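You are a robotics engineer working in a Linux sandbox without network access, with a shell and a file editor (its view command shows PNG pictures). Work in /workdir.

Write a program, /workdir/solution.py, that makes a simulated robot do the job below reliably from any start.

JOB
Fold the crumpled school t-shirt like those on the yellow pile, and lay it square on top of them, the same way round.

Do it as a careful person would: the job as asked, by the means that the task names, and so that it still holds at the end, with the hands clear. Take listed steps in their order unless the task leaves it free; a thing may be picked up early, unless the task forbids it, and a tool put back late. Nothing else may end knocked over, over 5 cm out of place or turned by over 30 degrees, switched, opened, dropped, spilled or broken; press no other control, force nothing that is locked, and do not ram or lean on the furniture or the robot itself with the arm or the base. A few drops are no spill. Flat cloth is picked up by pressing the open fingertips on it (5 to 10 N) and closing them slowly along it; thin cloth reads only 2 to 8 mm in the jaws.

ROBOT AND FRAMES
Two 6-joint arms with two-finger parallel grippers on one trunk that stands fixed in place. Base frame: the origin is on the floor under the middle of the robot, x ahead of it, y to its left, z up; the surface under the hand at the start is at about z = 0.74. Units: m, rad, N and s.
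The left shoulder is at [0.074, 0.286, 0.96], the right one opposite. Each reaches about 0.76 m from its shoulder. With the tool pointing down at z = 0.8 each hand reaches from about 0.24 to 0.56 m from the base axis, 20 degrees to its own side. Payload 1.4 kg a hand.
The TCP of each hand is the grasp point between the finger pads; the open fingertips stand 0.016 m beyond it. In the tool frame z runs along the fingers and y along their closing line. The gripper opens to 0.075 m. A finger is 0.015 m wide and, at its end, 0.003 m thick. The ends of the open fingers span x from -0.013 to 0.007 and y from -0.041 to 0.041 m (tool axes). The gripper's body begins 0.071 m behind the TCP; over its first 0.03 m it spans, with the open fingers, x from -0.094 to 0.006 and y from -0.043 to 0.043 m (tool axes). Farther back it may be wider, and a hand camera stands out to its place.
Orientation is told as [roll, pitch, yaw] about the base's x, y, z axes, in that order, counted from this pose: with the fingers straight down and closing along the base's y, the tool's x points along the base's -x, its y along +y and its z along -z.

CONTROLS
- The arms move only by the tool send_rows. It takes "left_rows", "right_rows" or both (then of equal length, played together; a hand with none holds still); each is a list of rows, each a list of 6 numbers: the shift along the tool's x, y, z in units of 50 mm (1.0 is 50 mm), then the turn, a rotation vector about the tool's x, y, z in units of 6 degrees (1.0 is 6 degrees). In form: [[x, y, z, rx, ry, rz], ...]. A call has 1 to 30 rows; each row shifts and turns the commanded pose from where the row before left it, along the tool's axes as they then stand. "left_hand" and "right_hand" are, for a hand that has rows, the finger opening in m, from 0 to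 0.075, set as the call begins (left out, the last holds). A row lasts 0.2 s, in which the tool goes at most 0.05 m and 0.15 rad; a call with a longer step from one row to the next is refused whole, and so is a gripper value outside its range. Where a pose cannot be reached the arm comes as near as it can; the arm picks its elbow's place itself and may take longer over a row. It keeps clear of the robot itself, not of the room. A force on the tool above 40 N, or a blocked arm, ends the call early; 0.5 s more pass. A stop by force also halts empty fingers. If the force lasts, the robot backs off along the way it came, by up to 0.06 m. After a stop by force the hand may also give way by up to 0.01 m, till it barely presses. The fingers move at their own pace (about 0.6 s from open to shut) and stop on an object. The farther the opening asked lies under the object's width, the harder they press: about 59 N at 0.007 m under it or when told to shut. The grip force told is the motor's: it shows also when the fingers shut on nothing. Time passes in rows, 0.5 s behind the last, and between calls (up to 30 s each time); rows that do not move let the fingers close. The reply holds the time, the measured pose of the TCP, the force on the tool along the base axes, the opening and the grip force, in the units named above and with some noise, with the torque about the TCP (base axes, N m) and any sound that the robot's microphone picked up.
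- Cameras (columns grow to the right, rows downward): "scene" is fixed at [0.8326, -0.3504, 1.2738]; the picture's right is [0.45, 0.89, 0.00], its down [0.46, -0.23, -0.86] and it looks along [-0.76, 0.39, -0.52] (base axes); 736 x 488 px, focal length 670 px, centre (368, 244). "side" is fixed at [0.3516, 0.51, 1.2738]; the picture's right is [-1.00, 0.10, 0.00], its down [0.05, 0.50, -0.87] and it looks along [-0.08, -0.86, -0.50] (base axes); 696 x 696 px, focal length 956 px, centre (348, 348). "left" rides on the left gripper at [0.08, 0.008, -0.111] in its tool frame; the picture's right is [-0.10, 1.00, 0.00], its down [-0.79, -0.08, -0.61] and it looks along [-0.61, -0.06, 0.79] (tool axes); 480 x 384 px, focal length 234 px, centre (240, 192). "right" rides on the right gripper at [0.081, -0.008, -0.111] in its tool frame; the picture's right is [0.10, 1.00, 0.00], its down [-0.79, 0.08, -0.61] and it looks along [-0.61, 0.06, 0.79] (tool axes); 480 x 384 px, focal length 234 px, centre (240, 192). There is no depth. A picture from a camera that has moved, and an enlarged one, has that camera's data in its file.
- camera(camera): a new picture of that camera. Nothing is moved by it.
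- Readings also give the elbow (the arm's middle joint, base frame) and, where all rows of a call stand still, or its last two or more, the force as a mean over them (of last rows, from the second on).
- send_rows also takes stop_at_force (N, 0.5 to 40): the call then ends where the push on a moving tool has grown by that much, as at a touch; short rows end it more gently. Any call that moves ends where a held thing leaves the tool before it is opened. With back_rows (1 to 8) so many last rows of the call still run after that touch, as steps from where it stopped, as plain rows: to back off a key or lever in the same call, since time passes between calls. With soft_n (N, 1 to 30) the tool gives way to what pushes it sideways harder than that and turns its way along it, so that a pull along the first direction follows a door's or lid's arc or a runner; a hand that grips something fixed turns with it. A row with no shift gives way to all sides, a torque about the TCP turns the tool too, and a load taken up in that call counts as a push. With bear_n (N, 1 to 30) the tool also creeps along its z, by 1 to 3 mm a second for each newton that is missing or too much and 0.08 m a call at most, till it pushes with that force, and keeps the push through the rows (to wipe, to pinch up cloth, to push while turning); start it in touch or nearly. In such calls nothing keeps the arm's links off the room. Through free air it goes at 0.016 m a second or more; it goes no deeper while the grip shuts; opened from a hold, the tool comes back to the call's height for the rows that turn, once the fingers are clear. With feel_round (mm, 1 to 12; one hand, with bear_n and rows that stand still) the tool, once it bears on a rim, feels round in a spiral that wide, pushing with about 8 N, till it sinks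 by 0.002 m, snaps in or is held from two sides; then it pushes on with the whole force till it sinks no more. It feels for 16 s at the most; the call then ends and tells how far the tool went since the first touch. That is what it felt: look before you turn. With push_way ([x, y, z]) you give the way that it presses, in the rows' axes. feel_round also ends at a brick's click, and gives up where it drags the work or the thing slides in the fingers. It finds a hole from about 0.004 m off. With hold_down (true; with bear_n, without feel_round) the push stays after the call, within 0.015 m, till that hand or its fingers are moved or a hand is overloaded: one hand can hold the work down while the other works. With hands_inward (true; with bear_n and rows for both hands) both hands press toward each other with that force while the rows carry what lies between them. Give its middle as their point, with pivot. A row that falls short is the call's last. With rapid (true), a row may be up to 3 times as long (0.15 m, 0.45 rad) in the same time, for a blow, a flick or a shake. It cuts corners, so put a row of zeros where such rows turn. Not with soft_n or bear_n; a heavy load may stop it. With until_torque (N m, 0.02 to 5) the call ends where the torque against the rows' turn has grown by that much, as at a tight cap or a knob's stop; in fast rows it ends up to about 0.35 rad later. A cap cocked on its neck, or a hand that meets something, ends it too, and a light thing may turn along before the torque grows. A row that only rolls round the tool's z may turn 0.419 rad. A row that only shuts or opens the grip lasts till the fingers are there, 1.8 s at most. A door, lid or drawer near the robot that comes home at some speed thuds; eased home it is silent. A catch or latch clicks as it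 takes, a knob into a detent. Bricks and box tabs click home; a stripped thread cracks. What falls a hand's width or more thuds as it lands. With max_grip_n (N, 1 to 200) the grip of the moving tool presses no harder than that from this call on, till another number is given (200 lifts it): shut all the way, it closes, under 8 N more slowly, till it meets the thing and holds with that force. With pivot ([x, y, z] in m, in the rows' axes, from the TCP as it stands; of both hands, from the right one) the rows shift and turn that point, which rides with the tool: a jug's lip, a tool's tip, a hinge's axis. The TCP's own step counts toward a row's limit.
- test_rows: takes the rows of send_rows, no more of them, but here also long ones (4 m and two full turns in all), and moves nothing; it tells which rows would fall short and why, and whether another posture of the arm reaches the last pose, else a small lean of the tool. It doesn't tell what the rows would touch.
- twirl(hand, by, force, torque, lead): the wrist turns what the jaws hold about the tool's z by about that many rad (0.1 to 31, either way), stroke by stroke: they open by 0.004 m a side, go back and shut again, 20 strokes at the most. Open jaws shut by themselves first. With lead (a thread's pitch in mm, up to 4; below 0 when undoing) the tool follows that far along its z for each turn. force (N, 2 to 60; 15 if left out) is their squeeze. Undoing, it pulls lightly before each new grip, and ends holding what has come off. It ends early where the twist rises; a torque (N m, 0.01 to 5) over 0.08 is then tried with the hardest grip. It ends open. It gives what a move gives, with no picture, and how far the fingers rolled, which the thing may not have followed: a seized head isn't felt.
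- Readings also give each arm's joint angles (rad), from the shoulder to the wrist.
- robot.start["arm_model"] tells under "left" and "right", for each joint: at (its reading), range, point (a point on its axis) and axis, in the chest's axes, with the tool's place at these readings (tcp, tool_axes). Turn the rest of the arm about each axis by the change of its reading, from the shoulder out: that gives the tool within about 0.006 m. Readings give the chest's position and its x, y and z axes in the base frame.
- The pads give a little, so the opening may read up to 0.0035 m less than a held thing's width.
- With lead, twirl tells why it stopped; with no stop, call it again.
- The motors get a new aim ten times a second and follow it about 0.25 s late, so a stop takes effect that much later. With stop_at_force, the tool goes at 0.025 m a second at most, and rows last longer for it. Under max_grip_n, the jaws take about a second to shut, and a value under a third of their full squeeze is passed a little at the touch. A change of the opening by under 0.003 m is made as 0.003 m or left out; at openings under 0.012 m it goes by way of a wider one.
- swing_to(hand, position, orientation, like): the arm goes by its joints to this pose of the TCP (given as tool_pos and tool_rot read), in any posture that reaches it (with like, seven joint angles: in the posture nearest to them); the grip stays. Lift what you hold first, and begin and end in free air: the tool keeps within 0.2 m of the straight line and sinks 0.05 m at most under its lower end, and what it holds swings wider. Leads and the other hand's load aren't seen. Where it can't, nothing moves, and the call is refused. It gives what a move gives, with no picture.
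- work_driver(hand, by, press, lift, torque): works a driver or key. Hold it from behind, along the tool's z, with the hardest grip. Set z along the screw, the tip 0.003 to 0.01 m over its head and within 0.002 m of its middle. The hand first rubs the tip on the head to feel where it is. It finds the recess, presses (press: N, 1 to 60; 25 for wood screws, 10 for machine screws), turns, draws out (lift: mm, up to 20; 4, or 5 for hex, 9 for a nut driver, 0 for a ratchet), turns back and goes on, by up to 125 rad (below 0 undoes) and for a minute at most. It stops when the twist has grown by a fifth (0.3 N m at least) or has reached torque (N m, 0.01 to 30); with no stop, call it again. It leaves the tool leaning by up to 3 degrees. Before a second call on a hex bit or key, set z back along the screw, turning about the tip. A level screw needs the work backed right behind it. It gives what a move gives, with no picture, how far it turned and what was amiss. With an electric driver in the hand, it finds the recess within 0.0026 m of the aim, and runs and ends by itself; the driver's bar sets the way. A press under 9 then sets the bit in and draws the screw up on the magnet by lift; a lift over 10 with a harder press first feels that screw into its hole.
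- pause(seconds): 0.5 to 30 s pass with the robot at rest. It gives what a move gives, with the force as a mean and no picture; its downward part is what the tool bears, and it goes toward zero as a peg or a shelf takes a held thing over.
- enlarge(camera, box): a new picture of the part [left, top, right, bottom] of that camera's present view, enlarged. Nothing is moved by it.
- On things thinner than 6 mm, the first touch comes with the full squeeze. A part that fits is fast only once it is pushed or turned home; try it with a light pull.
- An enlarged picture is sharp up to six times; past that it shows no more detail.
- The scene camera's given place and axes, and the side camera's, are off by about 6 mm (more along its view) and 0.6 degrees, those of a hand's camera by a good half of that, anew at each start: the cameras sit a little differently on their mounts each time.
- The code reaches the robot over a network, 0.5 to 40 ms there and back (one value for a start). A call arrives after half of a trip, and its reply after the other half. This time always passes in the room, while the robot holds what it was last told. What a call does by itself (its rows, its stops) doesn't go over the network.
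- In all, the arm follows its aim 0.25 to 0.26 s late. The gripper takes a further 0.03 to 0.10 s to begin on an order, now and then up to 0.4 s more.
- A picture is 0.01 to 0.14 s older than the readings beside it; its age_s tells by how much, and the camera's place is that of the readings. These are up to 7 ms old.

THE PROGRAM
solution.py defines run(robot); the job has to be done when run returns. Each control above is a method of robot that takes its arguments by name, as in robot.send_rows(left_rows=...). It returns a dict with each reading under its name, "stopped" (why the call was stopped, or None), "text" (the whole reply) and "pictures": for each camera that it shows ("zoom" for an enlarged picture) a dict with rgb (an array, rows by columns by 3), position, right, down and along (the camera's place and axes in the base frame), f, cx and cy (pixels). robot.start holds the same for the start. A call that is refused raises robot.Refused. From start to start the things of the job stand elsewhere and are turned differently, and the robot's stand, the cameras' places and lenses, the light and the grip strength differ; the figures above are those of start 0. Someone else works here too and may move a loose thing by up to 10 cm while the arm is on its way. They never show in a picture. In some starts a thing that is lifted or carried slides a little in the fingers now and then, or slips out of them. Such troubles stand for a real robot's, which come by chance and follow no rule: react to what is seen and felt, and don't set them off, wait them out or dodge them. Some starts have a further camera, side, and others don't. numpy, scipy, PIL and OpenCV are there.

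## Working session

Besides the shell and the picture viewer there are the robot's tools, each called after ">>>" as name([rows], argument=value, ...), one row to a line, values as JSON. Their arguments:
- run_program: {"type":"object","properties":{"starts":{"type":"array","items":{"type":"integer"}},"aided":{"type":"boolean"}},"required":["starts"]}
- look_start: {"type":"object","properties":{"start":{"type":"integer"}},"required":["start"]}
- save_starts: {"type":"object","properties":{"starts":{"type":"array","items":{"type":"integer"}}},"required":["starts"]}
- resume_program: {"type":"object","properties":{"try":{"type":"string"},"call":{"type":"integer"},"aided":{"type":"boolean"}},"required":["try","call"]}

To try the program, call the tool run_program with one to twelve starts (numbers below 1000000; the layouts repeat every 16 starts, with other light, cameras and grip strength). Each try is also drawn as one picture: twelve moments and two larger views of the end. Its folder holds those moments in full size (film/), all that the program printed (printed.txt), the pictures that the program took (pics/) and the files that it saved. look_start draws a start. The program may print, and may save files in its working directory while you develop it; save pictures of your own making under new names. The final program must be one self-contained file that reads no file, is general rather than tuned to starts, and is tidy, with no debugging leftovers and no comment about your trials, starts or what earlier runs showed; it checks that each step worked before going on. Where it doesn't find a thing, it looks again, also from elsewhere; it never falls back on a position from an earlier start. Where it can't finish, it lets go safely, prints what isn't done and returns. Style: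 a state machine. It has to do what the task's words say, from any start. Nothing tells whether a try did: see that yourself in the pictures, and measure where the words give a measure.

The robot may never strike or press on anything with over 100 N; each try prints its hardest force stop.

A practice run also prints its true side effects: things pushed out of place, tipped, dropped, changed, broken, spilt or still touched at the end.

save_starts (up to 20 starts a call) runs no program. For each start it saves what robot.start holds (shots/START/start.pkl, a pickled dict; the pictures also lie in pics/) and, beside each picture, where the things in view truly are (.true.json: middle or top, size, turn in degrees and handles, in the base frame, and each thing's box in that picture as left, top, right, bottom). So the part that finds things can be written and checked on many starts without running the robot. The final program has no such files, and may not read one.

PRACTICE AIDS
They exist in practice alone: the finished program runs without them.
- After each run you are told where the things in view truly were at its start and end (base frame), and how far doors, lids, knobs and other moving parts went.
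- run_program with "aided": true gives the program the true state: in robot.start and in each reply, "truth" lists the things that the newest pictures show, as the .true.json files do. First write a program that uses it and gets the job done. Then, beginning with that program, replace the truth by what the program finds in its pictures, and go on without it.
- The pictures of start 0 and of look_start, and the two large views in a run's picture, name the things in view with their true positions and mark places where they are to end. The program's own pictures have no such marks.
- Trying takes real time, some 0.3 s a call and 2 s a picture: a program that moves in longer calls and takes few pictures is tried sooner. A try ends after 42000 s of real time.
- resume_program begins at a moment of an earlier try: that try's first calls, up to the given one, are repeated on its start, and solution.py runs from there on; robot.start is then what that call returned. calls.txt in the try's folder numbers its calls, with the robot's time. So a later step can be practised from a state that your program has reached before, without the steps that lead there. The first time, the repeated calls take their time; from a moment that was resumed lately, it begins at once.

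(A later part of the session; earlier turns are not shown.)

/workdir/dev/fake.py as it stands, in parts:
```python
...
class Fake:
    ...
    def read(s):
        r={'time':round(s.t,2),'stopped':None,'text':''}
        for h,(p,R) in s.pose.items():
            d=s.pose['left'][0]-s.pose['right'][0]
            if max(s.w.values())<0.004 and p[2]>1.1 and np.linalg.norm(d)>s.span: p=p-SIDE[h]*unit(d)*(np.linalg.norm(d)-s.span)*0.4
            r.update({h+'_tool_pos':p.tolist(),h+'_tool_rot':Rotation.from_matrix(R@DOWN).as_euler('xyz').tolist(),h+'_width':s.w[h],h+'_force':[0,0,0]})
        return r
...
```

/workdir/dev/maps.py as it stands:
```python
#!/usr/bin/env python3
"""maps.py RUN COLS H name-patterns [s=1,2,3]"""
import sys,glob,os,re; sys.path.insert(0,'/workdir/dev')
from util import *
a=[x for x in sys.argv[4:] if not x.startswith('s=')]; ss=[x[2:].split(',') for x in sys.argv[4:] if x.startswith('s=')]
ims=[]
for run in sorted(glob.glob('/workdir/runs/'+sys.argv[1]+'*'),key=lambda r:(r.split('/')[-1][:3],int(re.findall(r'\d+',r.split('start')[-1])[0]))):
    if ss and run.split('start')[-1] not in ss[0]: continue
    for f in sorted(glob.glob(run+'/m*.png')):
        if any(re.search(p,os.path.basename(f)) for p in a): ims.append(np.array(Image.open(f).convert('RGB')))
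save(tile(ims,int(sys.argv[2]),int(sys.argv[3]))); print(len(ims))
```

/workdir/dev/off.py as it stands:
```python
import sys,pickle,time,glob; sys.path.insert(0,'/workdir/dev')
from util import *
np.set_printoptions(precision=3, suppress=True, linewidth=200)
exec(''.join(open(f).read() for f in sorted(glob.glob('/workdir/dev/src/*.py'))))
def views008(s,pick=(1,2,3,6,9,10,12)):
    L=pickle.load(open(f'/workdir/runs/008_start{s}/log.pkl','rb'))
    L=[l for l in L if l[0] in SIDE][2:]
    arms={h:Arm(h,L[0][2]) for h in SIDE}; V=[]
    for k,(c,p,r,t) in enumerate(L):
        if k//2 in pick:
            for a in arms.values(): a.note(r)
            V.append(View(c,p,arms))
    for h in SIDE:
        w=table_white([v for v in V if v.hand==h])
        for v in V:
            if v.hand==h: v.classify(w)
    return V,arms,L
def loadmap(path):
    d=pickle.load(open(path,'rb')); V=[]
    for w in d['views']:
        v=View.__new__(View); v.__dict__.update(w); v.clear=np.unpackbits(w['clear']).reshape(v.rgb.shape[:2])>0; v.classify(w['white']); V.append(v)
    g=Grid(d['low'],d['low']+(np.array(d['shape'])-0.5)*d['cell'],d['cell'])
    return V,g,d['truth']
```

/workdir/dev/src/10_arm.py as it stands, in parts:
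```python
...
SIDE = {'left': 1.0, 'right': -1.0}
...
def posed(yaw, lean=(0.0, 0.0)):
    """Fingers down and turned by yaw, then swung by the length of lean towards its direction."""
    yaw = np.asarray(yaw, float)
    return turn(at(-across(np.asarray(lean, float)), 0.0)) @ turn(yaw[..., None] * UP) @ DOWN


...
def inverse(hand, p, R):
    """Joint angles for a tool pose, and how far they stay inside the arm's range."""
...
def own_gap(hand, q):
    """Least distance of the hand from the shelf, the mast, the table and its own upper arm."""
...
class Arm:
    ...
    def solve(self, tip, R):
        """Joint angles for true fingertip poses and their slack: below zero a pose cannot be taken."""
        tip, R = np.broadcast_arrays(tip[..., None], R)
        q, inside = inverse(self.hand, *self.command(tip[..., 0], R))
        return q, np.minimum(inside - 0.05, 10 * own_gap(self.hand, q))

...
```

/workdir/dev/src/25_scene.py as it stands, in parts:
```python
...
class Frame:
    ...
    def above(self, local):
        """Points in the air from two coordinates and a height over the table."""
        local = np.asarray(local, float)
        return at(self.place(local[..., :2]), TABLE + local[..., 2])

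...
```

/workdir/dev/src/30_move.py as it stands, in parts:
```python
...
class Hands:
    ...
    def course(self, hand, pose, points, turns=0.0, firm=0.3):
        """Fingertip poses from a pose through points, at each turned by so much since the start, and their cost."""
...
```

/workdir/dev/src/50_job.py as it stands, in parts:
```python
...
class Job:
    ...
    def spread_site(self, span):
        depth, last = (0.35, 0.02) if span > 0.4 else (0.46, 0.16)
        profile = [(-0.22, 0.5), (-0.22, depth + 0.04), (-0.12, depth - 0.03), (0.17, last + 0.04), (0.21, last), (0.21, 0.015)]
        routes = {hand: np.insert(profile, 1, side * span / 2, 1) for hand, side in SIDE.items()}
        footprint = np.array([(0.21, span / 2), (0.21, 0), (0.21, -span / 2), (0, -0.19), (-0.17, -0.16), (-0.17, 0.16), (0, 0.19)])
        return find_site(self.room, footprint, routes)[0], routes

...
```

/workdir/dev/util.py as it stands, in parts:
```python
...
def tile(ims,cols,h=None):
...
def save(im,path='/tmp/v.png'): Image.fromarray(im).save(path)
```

View /tmp/v.png

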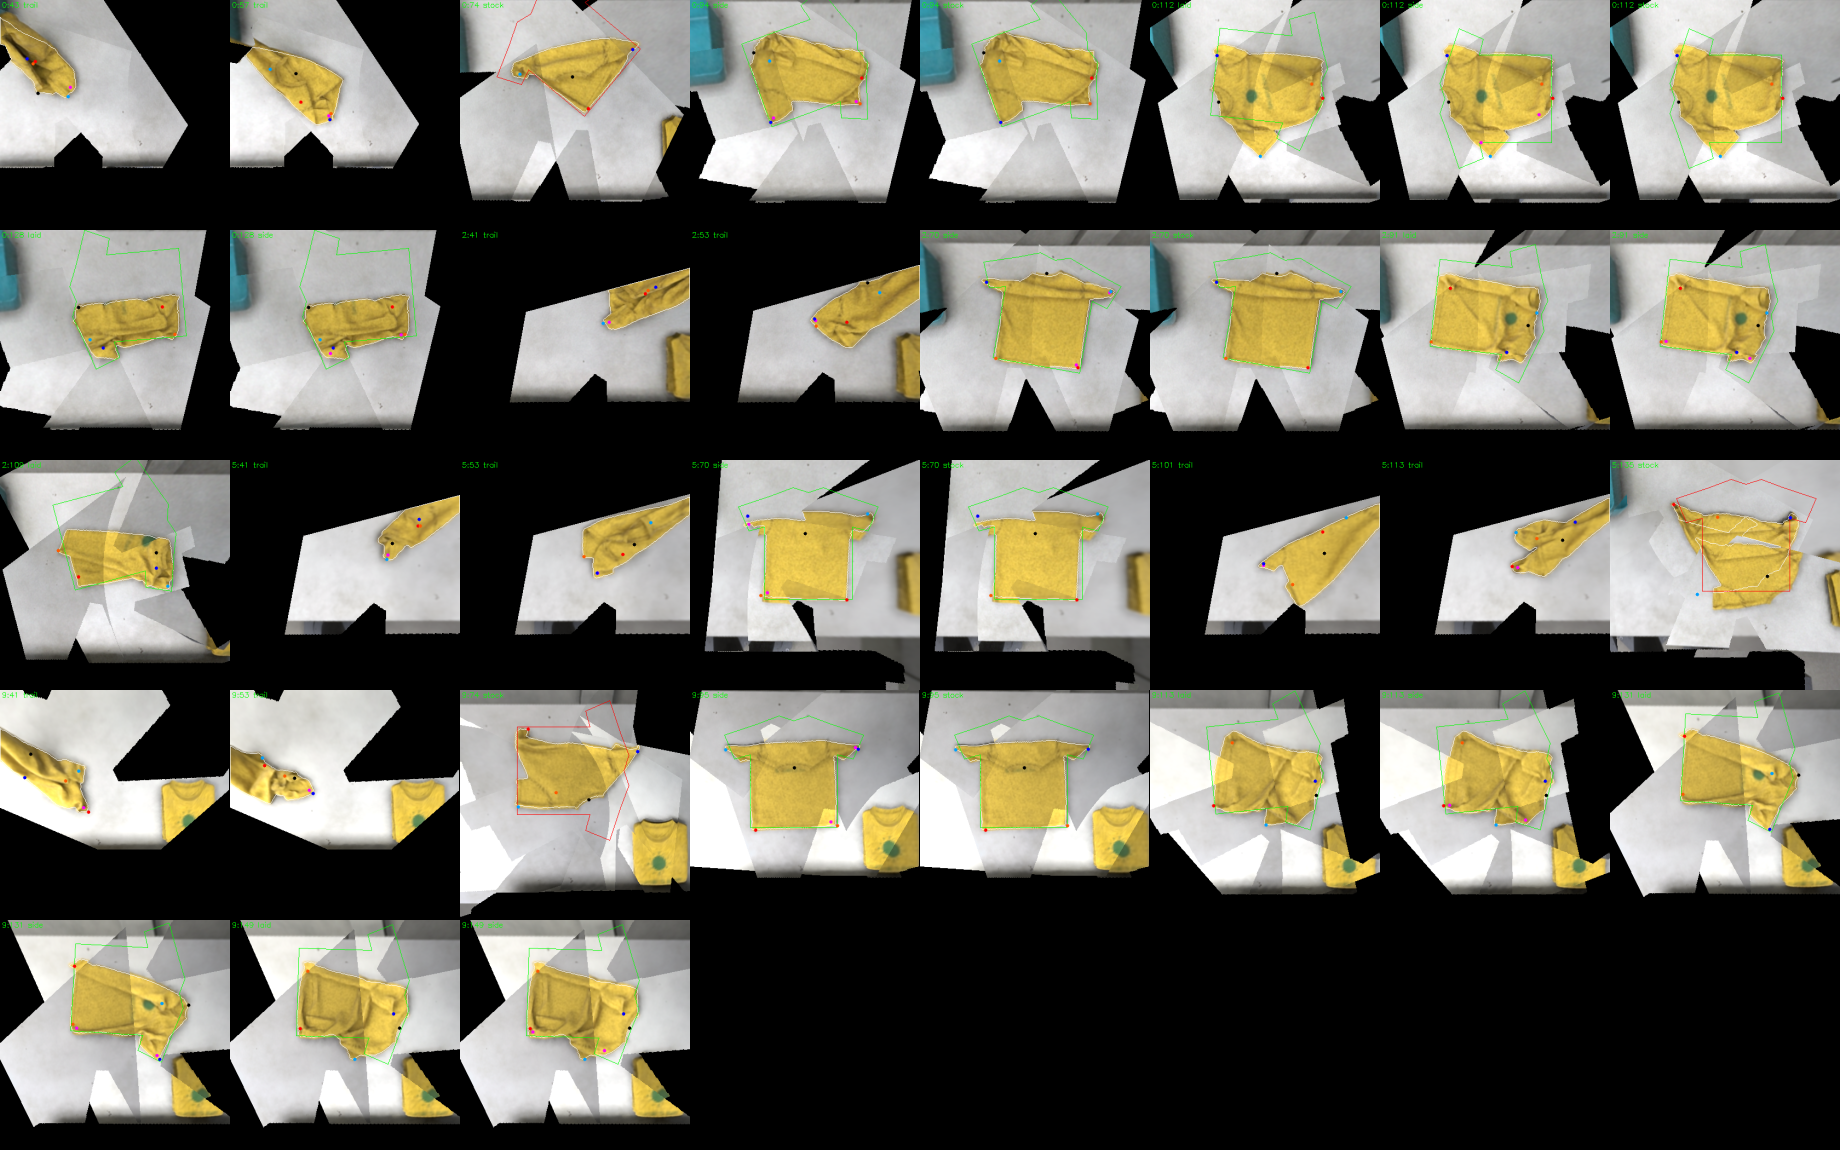

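```bash
cd /workdir; python3 - <<'E'
import sys,glob; sys.path.insert(0,'dev')
from util import *
ims=[]
for s in (2,9,0):
    for f in sorted(glob.glob(f'runs/010_start{s}/s0*_side_*.jpg')+glob.glob(f'runs/010_start{s}/s0*_spread_*.jpg')):
        if s==0 and 'side_' not in f: continue
        im=np.array(Image.open(f)); cv2.putText(im,f[9:-4],(5,25),0,0.8,(255,0,255),2); ims.append(im)
print(len(ims)); save(tile(ims,4,330))
E
```

```text
20
```

View /tmp/v.png

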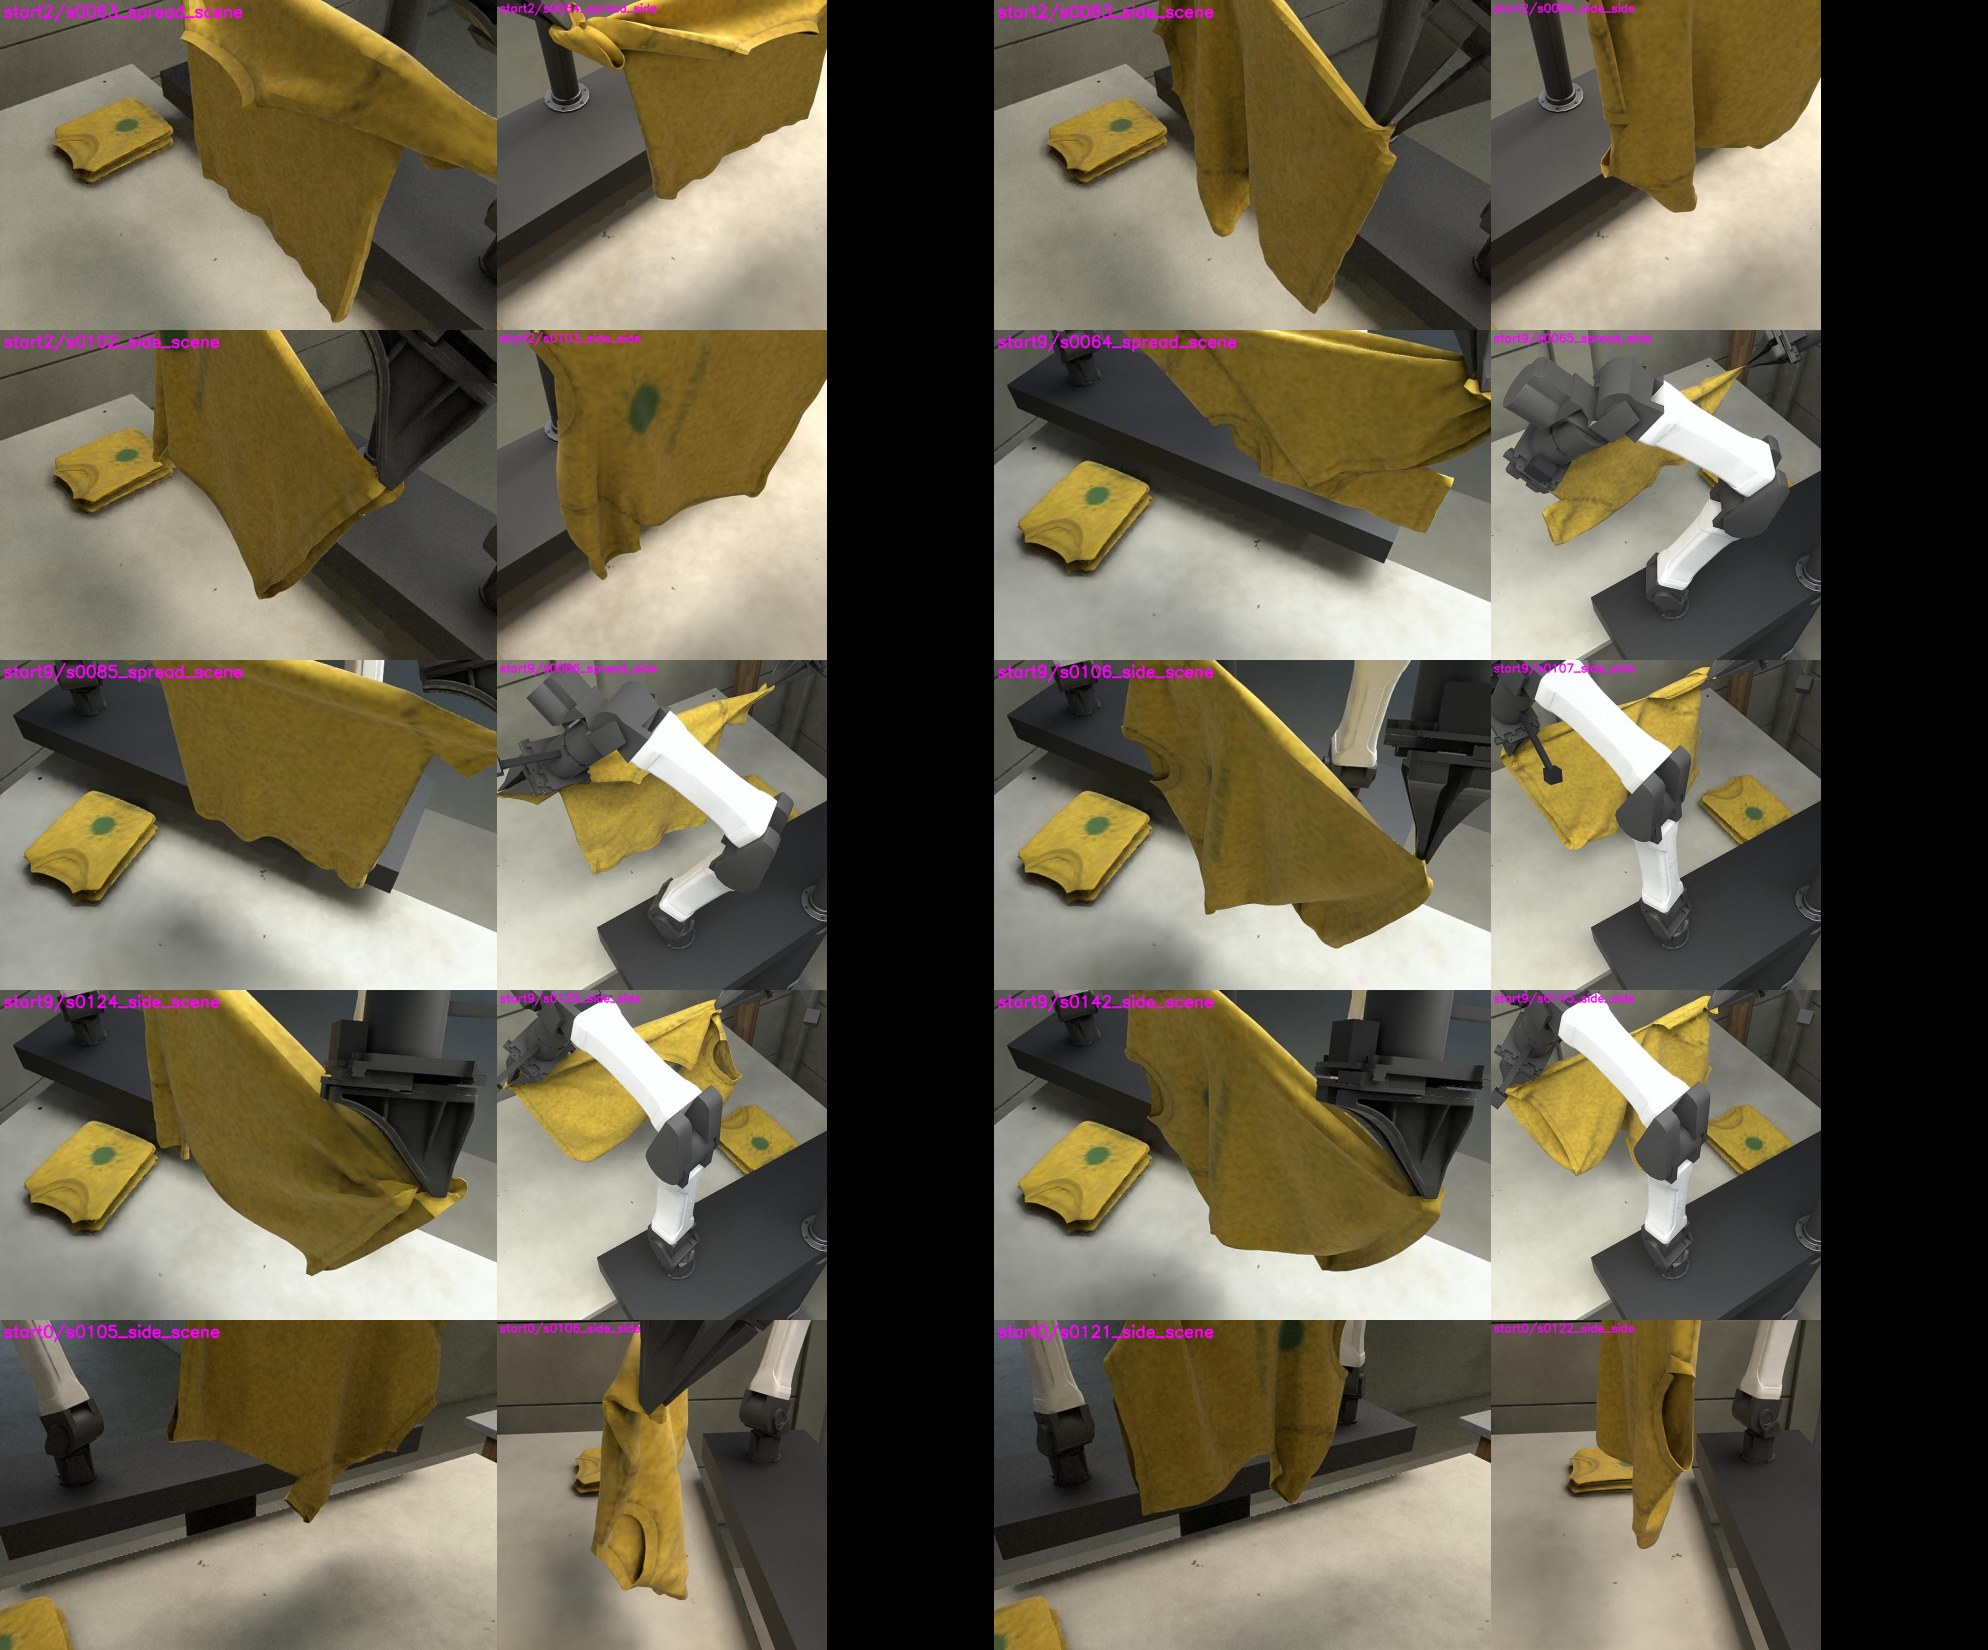

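```bash
cd /workdir; sed -n '/^\[70 /,/^\[109 .*check/p' runs/010_start2/log.txt | cut -c1-235 | sed 's/, /,/g; s/  */ /g' | grep -v rapid; sed -n '/^\[146 /,/SETB/p' runs/010_start5/log.txt | cut -c1-235
```

```text
[70 95s 1325] STATE take_stock
[70 95s 1325] stock 0.814 [0.4 0.047] [ 0.985 -0.174] badge 0.0
[70 95s 1325] stock truth [[0.393,-0.103,0.742],[0.426,0.196,0.752],[0.705,0.229,0.748],[0.671,-0.223,0.759]] [0.736,0.01,0.742] 0.73 0.778
[70 95s 1325] STATE take_side
[70 95s 1325] sides up False [(7.58,1,'left'),(inf,1,'right'),(inf,-1,'left'),(4.21,-1,'right')]
[70 95s 1325] side truth [[0.393,-0.103,0.742],[0.426,0.196,0.752],[0.705,0.229,0.748],[0.671,-0.223,0.759]] [0.736,0.01,0.742] 0.73 0.778
[70 95s 1325] travel conflict [ 0.031 0.013 -0.005 -0.018 -0.025 -0.026 -0.026 -0.032 -0.033 -0.029 -0.022 -0.012 0. 0.012 0.026 0.036]
 74 104.3s dt1.2 real15 l n3 tip[ 0.404 -0.099 0.746] lag[-0. -1. 1.] F[1.0,-0.5,1.8] w0.0399 | r n3 tip[ 0.672 -0.22 0.75 ] lag[5. 0. 5.] F[6.6,2.4,2.5] w0.0394 [] 
 75 105.3s dt1.0 real15 l n2 tip[ 0.403 -0.101 0.745] lag[-0. -3. -0.] F[1.8,-1.2,5.4] w0.0399 ['bear_n','push_way'] 
 76 110.8s dt5.5 real99 l n1 tip[ 0.406 -0.106 0.743] lag[ 2. -8. -1.] F[-0.1,2.7,8.6] w0.0041 ['bear_n','push_way','left_hand'] 
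 77 111.8s dt1.0 real17 r n2 tip[ 0.673 -0.22 0.748] lag[ 7. -0. 3.] F[0.1,1.1,5.8] w0.0394 ['bear_n','push_way'] 
 78 113.1s dt1.3 real30 r n1 tip[ 0.677 -0.219 0.748] lag[10. 1. 3.] F[-0.9,0.7,7.5] w0.0031 ['bear_n','push_way','right_hand'] 
[78 113s 1521] STATE lay_side
[78 113s 1521] side site right False [ 0.516 -0.004] [ 0.985 -0.174] 0.12
 79 118.0s dt4.9 real108 l n20 tip[0.327 0.2 1.181] lag[-1. 1. -5.] F[0.7,0.7,-3.1] w0.0037 | r n20 tip[ 0.28 -0.074 1.26 ] lag[ 0. 1. -9.] F[1.7,0.9,3.2] w0.0029 [] 
 80 118.9s dt0.9 real19 l n1 tip[0.33 0.215 1.176] lag[-0. -3. -0.] F[0.8,-2.1,3.2] w0.0037 | r n1 tip[ 0.277 -0.091 1.265] lag[-0. 1. -1.] F[2.1,0.8,2.6] w0.0029 [] 
 81 119.8s dt0.9 real21 l n1 tip[0.33 0.225 1.173] lag[-2. -9. 2.] F[0.9,-3.4,4.6] w0.0037 | r n1 tip[ 0.274 -0.105 1.27 ] lag[-0. 3. -0.] F[1.5,5.1,1.9] w0.0029 [] 
 82 120.6s dt0.8 real18 l n1 tip[0.331 0.231 1.171] lag[ -5. -19. 4.] F[-0.3,-8.5,4.3] w0.0039 | r n1 tip[ 0.271 -0.121 1.275] lag[-1. 4. -0.] F[1.7,8.3,-0.6] w0.0029 [] 
[82 121s 1687] side span 0.365
 85 126.0s dt5.4 real119 l n23 tip[0.724 0.158 0.79 ] lag[ 26. -11. 41.] F[-4.5,2.4,23.7] w0.0037 | r n23 tip[ 0.606 -0.157 0.767] lag[7. 9. 7.] F[-1.1,0.0,-0.1] w0.0027 [] 
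 86 127.0s dt1.0 real20 l n1 tip[0.707 0.161 0.759] lag[ 0. -3. -7.] F[-8.0,0.6,2.9] w0.0298 | r n1 tip[ 0.606 -0.158 0.767] lag[4. 4. 4.] F[-0.8,0.1,0.3] w0.0298 ['left_hand','right_hand'] 
 87 128.0s dt1.0 real16 l n2 tip[0.699 0.167 0.825] lag[ -7. 1. -25.] F[8.2,-0.8,-1.9] w0.0298 | r n2 tip[ 0.602 -0.159 0.85 ] lag[0. 3. 0.] F[-3.4,-1.9,-0.3] w0.0298 [] 
 88 128.8s dt0.8 real10 l n1 tip[0.704 0.166 0.86 ] lag[ 5. -0. 10.] F[3.0,-0.3,1.9] w0.0298 [] 
[91 132s 1867] STATE check_side
[91 132s 1867] check [0.624 0.222] [-0.117 -0.993] up True misses [ 1. -0. 2. 4. 3. 1. 3. 2. 1. 2. 3. 10. 4. -1. 1. -2. -2. -2. -2. -3. -3. -5. -2. 2. -10. -10. 9. 29. 40. 50. 63. 67. 74. 56
[91 132s 1867] laid truth [[0.678,0.167,0.746],[0.482,0.237,0.744],[0.445,-0.039,0.741],[0.588,-0.149,0.771]] [0.543,-0.118,0.742] 0.65 0.79
[91 132s 1867] STATE take_side
[91 132s 1867] sides up True [(inf,1,'left'),(6.71,1,'right'),(inf,-1,'left'),(0.43,-1,'right')]
[91 132s 1867] side truth [[0.678,0.167,0.746],[0.482,0.237,0.744],[0.445,-0.039,0.741],[0.588,-0.149,0.771]] [0.543,-0.118,0.742] 0.65 0.79
 93 135.8s dt1.1 real11 l n3 tip[0.486 0.221 0.745] lag[3. 2. 0.] F[-5.1,0.9,1.4] w0.0396 | r n3 tip[ 0.423 -0.087 0.746] lag[0. 2. 1.] F[-1.5,-1.9,2.9] w0.0398 [] 
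 94 136.8s dt1.0 real19 l n2 tip[0.486 0.22 0.741] lag[ 3. 1. -4.] F[0.5,0.5,2.4] w0.0396 ['bear_n','push_way'] 
 95 142.3s dt5.5 real123 l n1 tip[0.489 0.222 0.739] lag[ 6. 4. -5.] F[-1.4,0.3,9.4] w0.0029 ['bear_n','push_way','left_hand'] 
 96 143.3s dt1.0 real20 r n2 tip[ 0.423 -0.087 0.744] lag[ 0. 1. -1.] F[-3.5,-1.7,6.7] w0.0398 ['bear_n','push_way'] 
 97 148.8s dt5.5 real128 r n1 tip[ 0.422 -0.085 0.744] lag[-1. 3. -1.] F[-1.3,-0.1,7.9] w0.0041 ['bear_n','push_way','right_hand'] 
[97 149s 2176] STATE lay_side
[97 149s 2176] side site right True [ 0.516 -0.004] [ 0.985 -0.174] 0.07
 98 152.3s dt3.5 real66 l n13 tip[0.331 0.198 1.185] lag[ 2. -1. -1.] F[-1.0,-0.6,-2.6] w0.0027 | r n13 tip[ 0.279 -0.075 1.268] lag[-1. -0. -2.] F[0.4,-1.3,-5.0] w0.0037 [] 
 99 153.1s dt0.8 real14 l n1 tip[0.331 0.215 1.18 ] lag[-2. -0. 0.] F[1.4,0.3,3.6] w0.0027 | r n1 tip[ 0.276 -0.092 1.272] lag[-0. 1. -0.] F[-0.6,1.4,-3.1] w0.0037 [] 
 100 154.3s dt1.2 real19 l n3 tip[0.336 0.231 1.175] lag[-1. -1. 1.] F[-2.0,-0.7,-3.4] w0.0027 | r n3 tip[ 0.272 -0.106 1.279] lag[-1. 3. 1.] F[0.0,2.5,2.1] w0.0037 [] 
 101 155.3s dt1.0 real17 l n2 tip[0.34 0.238 1.171] lag[ -0. -10. 2.] F[-1.8,-5.2,-2.0] w0.0027 | r n2 tip[ 0.266 -0.122 1.283] lag[-3. 4. 0.] F[1.4,5.3,1.8] w0.0036 [] 
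[101 155s 2293] side span 0.38
 104 161.6s dt6.3 real94 l n27 tip[0.564 0.191 0.753] lag[-0. -1. -1.] F[4.6,-1.1,-0.7] w0.0027 | r n27 tip[ 0.435 -0.126 0.756] lag[ 2. 10. 2.] F[-4.1,-1.3,1.1] w0.0036 [] 
 105 163.2s dt1.6 real27 l n1 tip[0.565 0.192 0.753] lag[-0. -0. -1.] F[0.4,-0.2,-1.8] w0.0298 | r n1 tip[ 0.436 -0.125 0.757] lag[2. 7. 2.] F[0.9,-0.3,0.0] w0.0296 ['left_hand','right_hand'] 
 106 164.4s dt1.2 real16 l n3 tip[0.566 0.194 0.852] lag[2. 2. 2.] F[-2.7,1.4,-1.7] w0.0298 | r n3 tip[ 0.433 -0.131 0.849] lag[-1. 2. -1.] F[-2.7,0.3,-2.0] w0.0296 [] 
[109 167s 2442] STATE check_side
[146 208s 2805] spread 0.414 [ 0.468 -0.16 ] [0.985 0.174]
   147 212.2s dt4.6 real118 l n18 tip[0.646 0.075 0.767] lag[ 7. -3. 11.] F[-3.2, -0.2, 2.0] w0.002 | r n18 tip[ 0.734 -0.326  0.785] lag[21. -1. 31.] F[-3.8, -1.2, 18.4] w0.0037 [] 
   148 213.7s dt1.5 real44 l n1 tip[0.646 0.078 0.764] lag[3. 1. 4.] F[-0.3, -0.2, -1.0] w0.0303 | r n1 tip[ 0.781 -0.32   0.856] lag[52.  5. 93.] F[-3.7, 0.4, 7.7] w0.0292 ['left_hand', 'right_hand'] [('stopped', 'stopped in row 1 (ri
[148 214s 2968] SETBACK a move was stopped: stopped in row 1 (right hand): the force on the tool passed its limit at 43 N (the readings are from after the stop); the commanded pose is now the measured one
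```

```bash
cd /workdir; grep -nE '^ *(146|147|148|149)\b' runs/010_start5/calls.txt | cut -c1-1500; head -c 600 runs/010_start5/calls.txt; ls runs/010_start5/film; python3 - <<'E'
import sys,glob; sys.path.insert(0,'dev')
from util import *
fs=sorted(glob.glob('runs/010_start5/film/*'))[-3:]
save(tile([np.array(Image.open(f).convert('RGB')) for f in fs],3,450))
E
```

```text
146:146 207.7 s camera
147:147 212.2 s send_rows
148:148 213.7 s send_rows
149:149 216.0 s send_rows
1 1.6 s send_rows
2 1.6 s camera
3 1.6 s camera
4 3.3 s send_rows
5 3.4 s camera
6 3.4 s camera
7 4.9 s send_rows
8 4.9 s camera
9 5.0 s camera
10 6.7 s send_rows
11 6.7 s camera
12 6.8 s camera
13 9.1 s send_rows
14 9.1 s camera
15 9.1 s camera
16 10.5 s send_rows
17 10.5 s camera
18 10.5 s camera
19 11.7 s send_rows
20 11.7 s camera
21 11.7 s camera
22 20.1 s send_rows
23 20.1 s camera
24 21.6 s send_rows
25 21.6 s camera
26 22.9 s send_rows
27 22.9 s camera
28 26.4 s send_rows
29 26.4 s camera
30 26.5 s camera
31 29.8 s send_rows
32 32.1 s send_rows
33 33.3 s send_rows
34 34.2 s send_rows
300_0s.png
01_26s.png
02_40s.png
03_60s.png
04_77s.png
05_90s.png
06_112s.png
07_133s.png
08_150s.png
09_172s.png
10_196s.png
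11_216s.png
```

View /tmp/v.png

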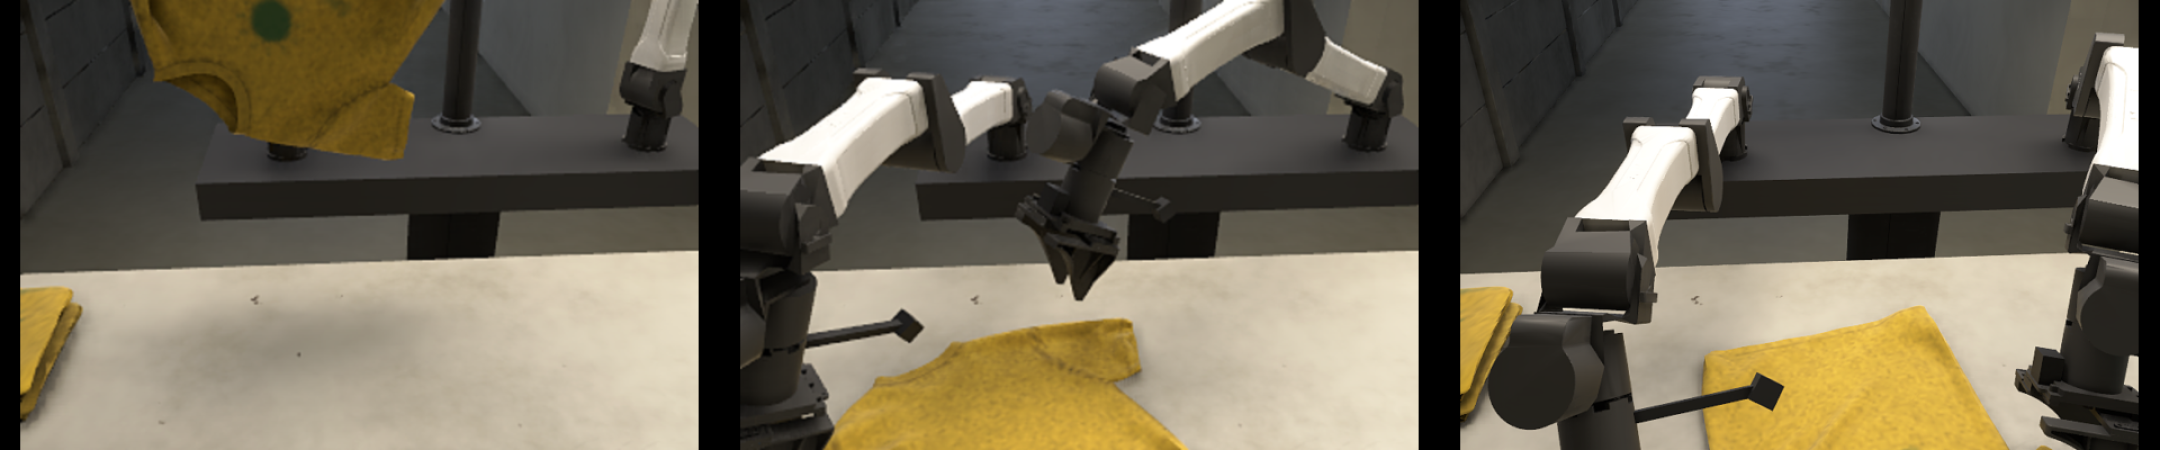

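```bash
cd /workdir; cat >> dev/off.py <<'E'
def loadstate(path):
    ns=globals()
    class U(pickle.Unpickler):
        def find_class(s,m,n): return ns[n] if n in ns and m not in('numpy','builtins') and isinstance(ns[n],type) else super().find_class(m,n)
    return U(open(path,'rb')).load()[0]
E
cat > /tmp/t5.py <<'E'
exec(open('/workdir/dev/off.py').read())
j=loadstate(sorted(glob.glob('/workdir/runs/010_start5/state_*end.pkl'))[-1])
for h in SIDE:
    a=j.hands[h]; print(h,a.read[0],inverse(h,*a.read),np.degrees(a.errors[:7]).round(1), own_gap(h,a.joints))
site,routes=j.spread_site(0.409)
tips=site.above(routes['right']); print(tips)
(p,R),c=j.hands.course('right',(tips[0],posed(0.0,np.array([0.9,0]))),tips[1:],0.0,0.05)
q,s=j.hands['right'].solve(p,R); print(np.c_[p,q,s,np.degrees(np.arccos(-R[:,2,2]))])
E
python3 /tmp/t5.py; ls runs/010_start5/pics | tail -4; tail -c 300 runs/010_start5/pics/$(ls runs/010_start5/pics | grep json | tail -1)
```

```text
left [0.64  0.086 0.775] (array([-0.429,  1.341,  0.56 ,  0.822,  0.029,  1.334]), np.float64(0.06596170642860333)) [ 0.1 -0.1 -0.  -1.2  0.1  1.1  0.3] 0.06847253066276549
right [ 0.75  -0.316  0.844] (array([-0.135,  1.307,  0.596,  0.428,  0.215,  1.425]), np.float64(0.08174187049907689)) [-0.2  0.2  0.   6.7 -1.1  0.9  0.3] 0.1078850574512824
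[[ 0.287 -0.4    1.24 ]
 [ 0.287 -0.4    1.13 ]
 [ 0.385 -0.382  1.06 ]
 [ 0.671 -0.332  0.8  ]
 [ 0.71  -0.325  0.76 ]
 [ 0.71  -0.325  0.755]]
[[ 0.287 -0.4    1.203 -0.343 -0.432  1.272  1.337 -0.07  -0.382  0.149 48.   ]
 [ 0.287 -0.4    1.167 -0.354 -0.406  1.363  1.36  -0.056 -0.384  0.126 40.   ]
 [ 0.287 -0.4    1.13  -0.363 -0.369  1.458  1.369 -0.046 -0.387  0.117 32.   ]
 [ 0.32  -0.394  1.107 -0.311 -0.193  1.398  1.392 -0.033 -0.331  0.094 24.   ]
 [ 0.353 -0.388  1.083 -0.263 -0.138  1.461  1.275 -0.031 -0.283  0.211 24.   ]
 [ 0.385 -0.382  1.06  -0.223 -0.066  1.498  1.165 -0.029 -0.242  0.321 24.   ]
 [ 0.481 -0.365  0.973 -0.139  0.361  1.327  1.05  -0.024 -0.157  0.436 16.   ]
 [ 0.576 -0.349  0.887 -0.083  0.773  1.027  0.938 -0.023 -0.1    0.345 16.   ]
 [ 0.671 -0.332  0.8   -0.043  1.168  0.665  0.765 -0.023 -0.06   0.066 24.   ]
 [ 0.684 -0.33   0.787 -0.038  1.046  1.002  0.409 -0.024 -0.056  0.32  32.   ]
 [ 0.697 -0.327  0.773 -0.033  1.138  0.876  0.443 -0.023 -0.052  0.209 32.   ]
 [ 0.71  -0.325  0.76  -0.029  1.248  0.712  0.497 -0.023 -0.047  0.093 32.   ]
 [ 0.71  -0.325  0.758 -0.029  1.25   0.714  0.493 -0.023 -0.047  0.094 32.   ]
 [ 0.71  -0.325  0.757 -0.029  1.252  0.717  0.488 -0.023 -0.047  0.096 32.   ]
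 [ 0.71  -0.325  0.755 -0.029  1.254  0.719  0.484 -0.023 -0.047  0.097 32.   ]]
170_scene.json
170_scene.png
171_side.json
171_side.png
{"position": [0.3332, -0.7845, 1.3091], "right": [0.9973, -0.0736, 0.0], "down": [-0.0418, -0.5661, -0.8233], "along": [0.0606, 0.821, -0.5677], "f": 956.1, "cx": 348.0, "cy": 348.0, "age_s": 0.106}
```

```bash
cd /workdir; python3 dev/maps.py 010 4 480 laid '0094_stock' '0070_stock' s=0,2,9
```

```text
9
```

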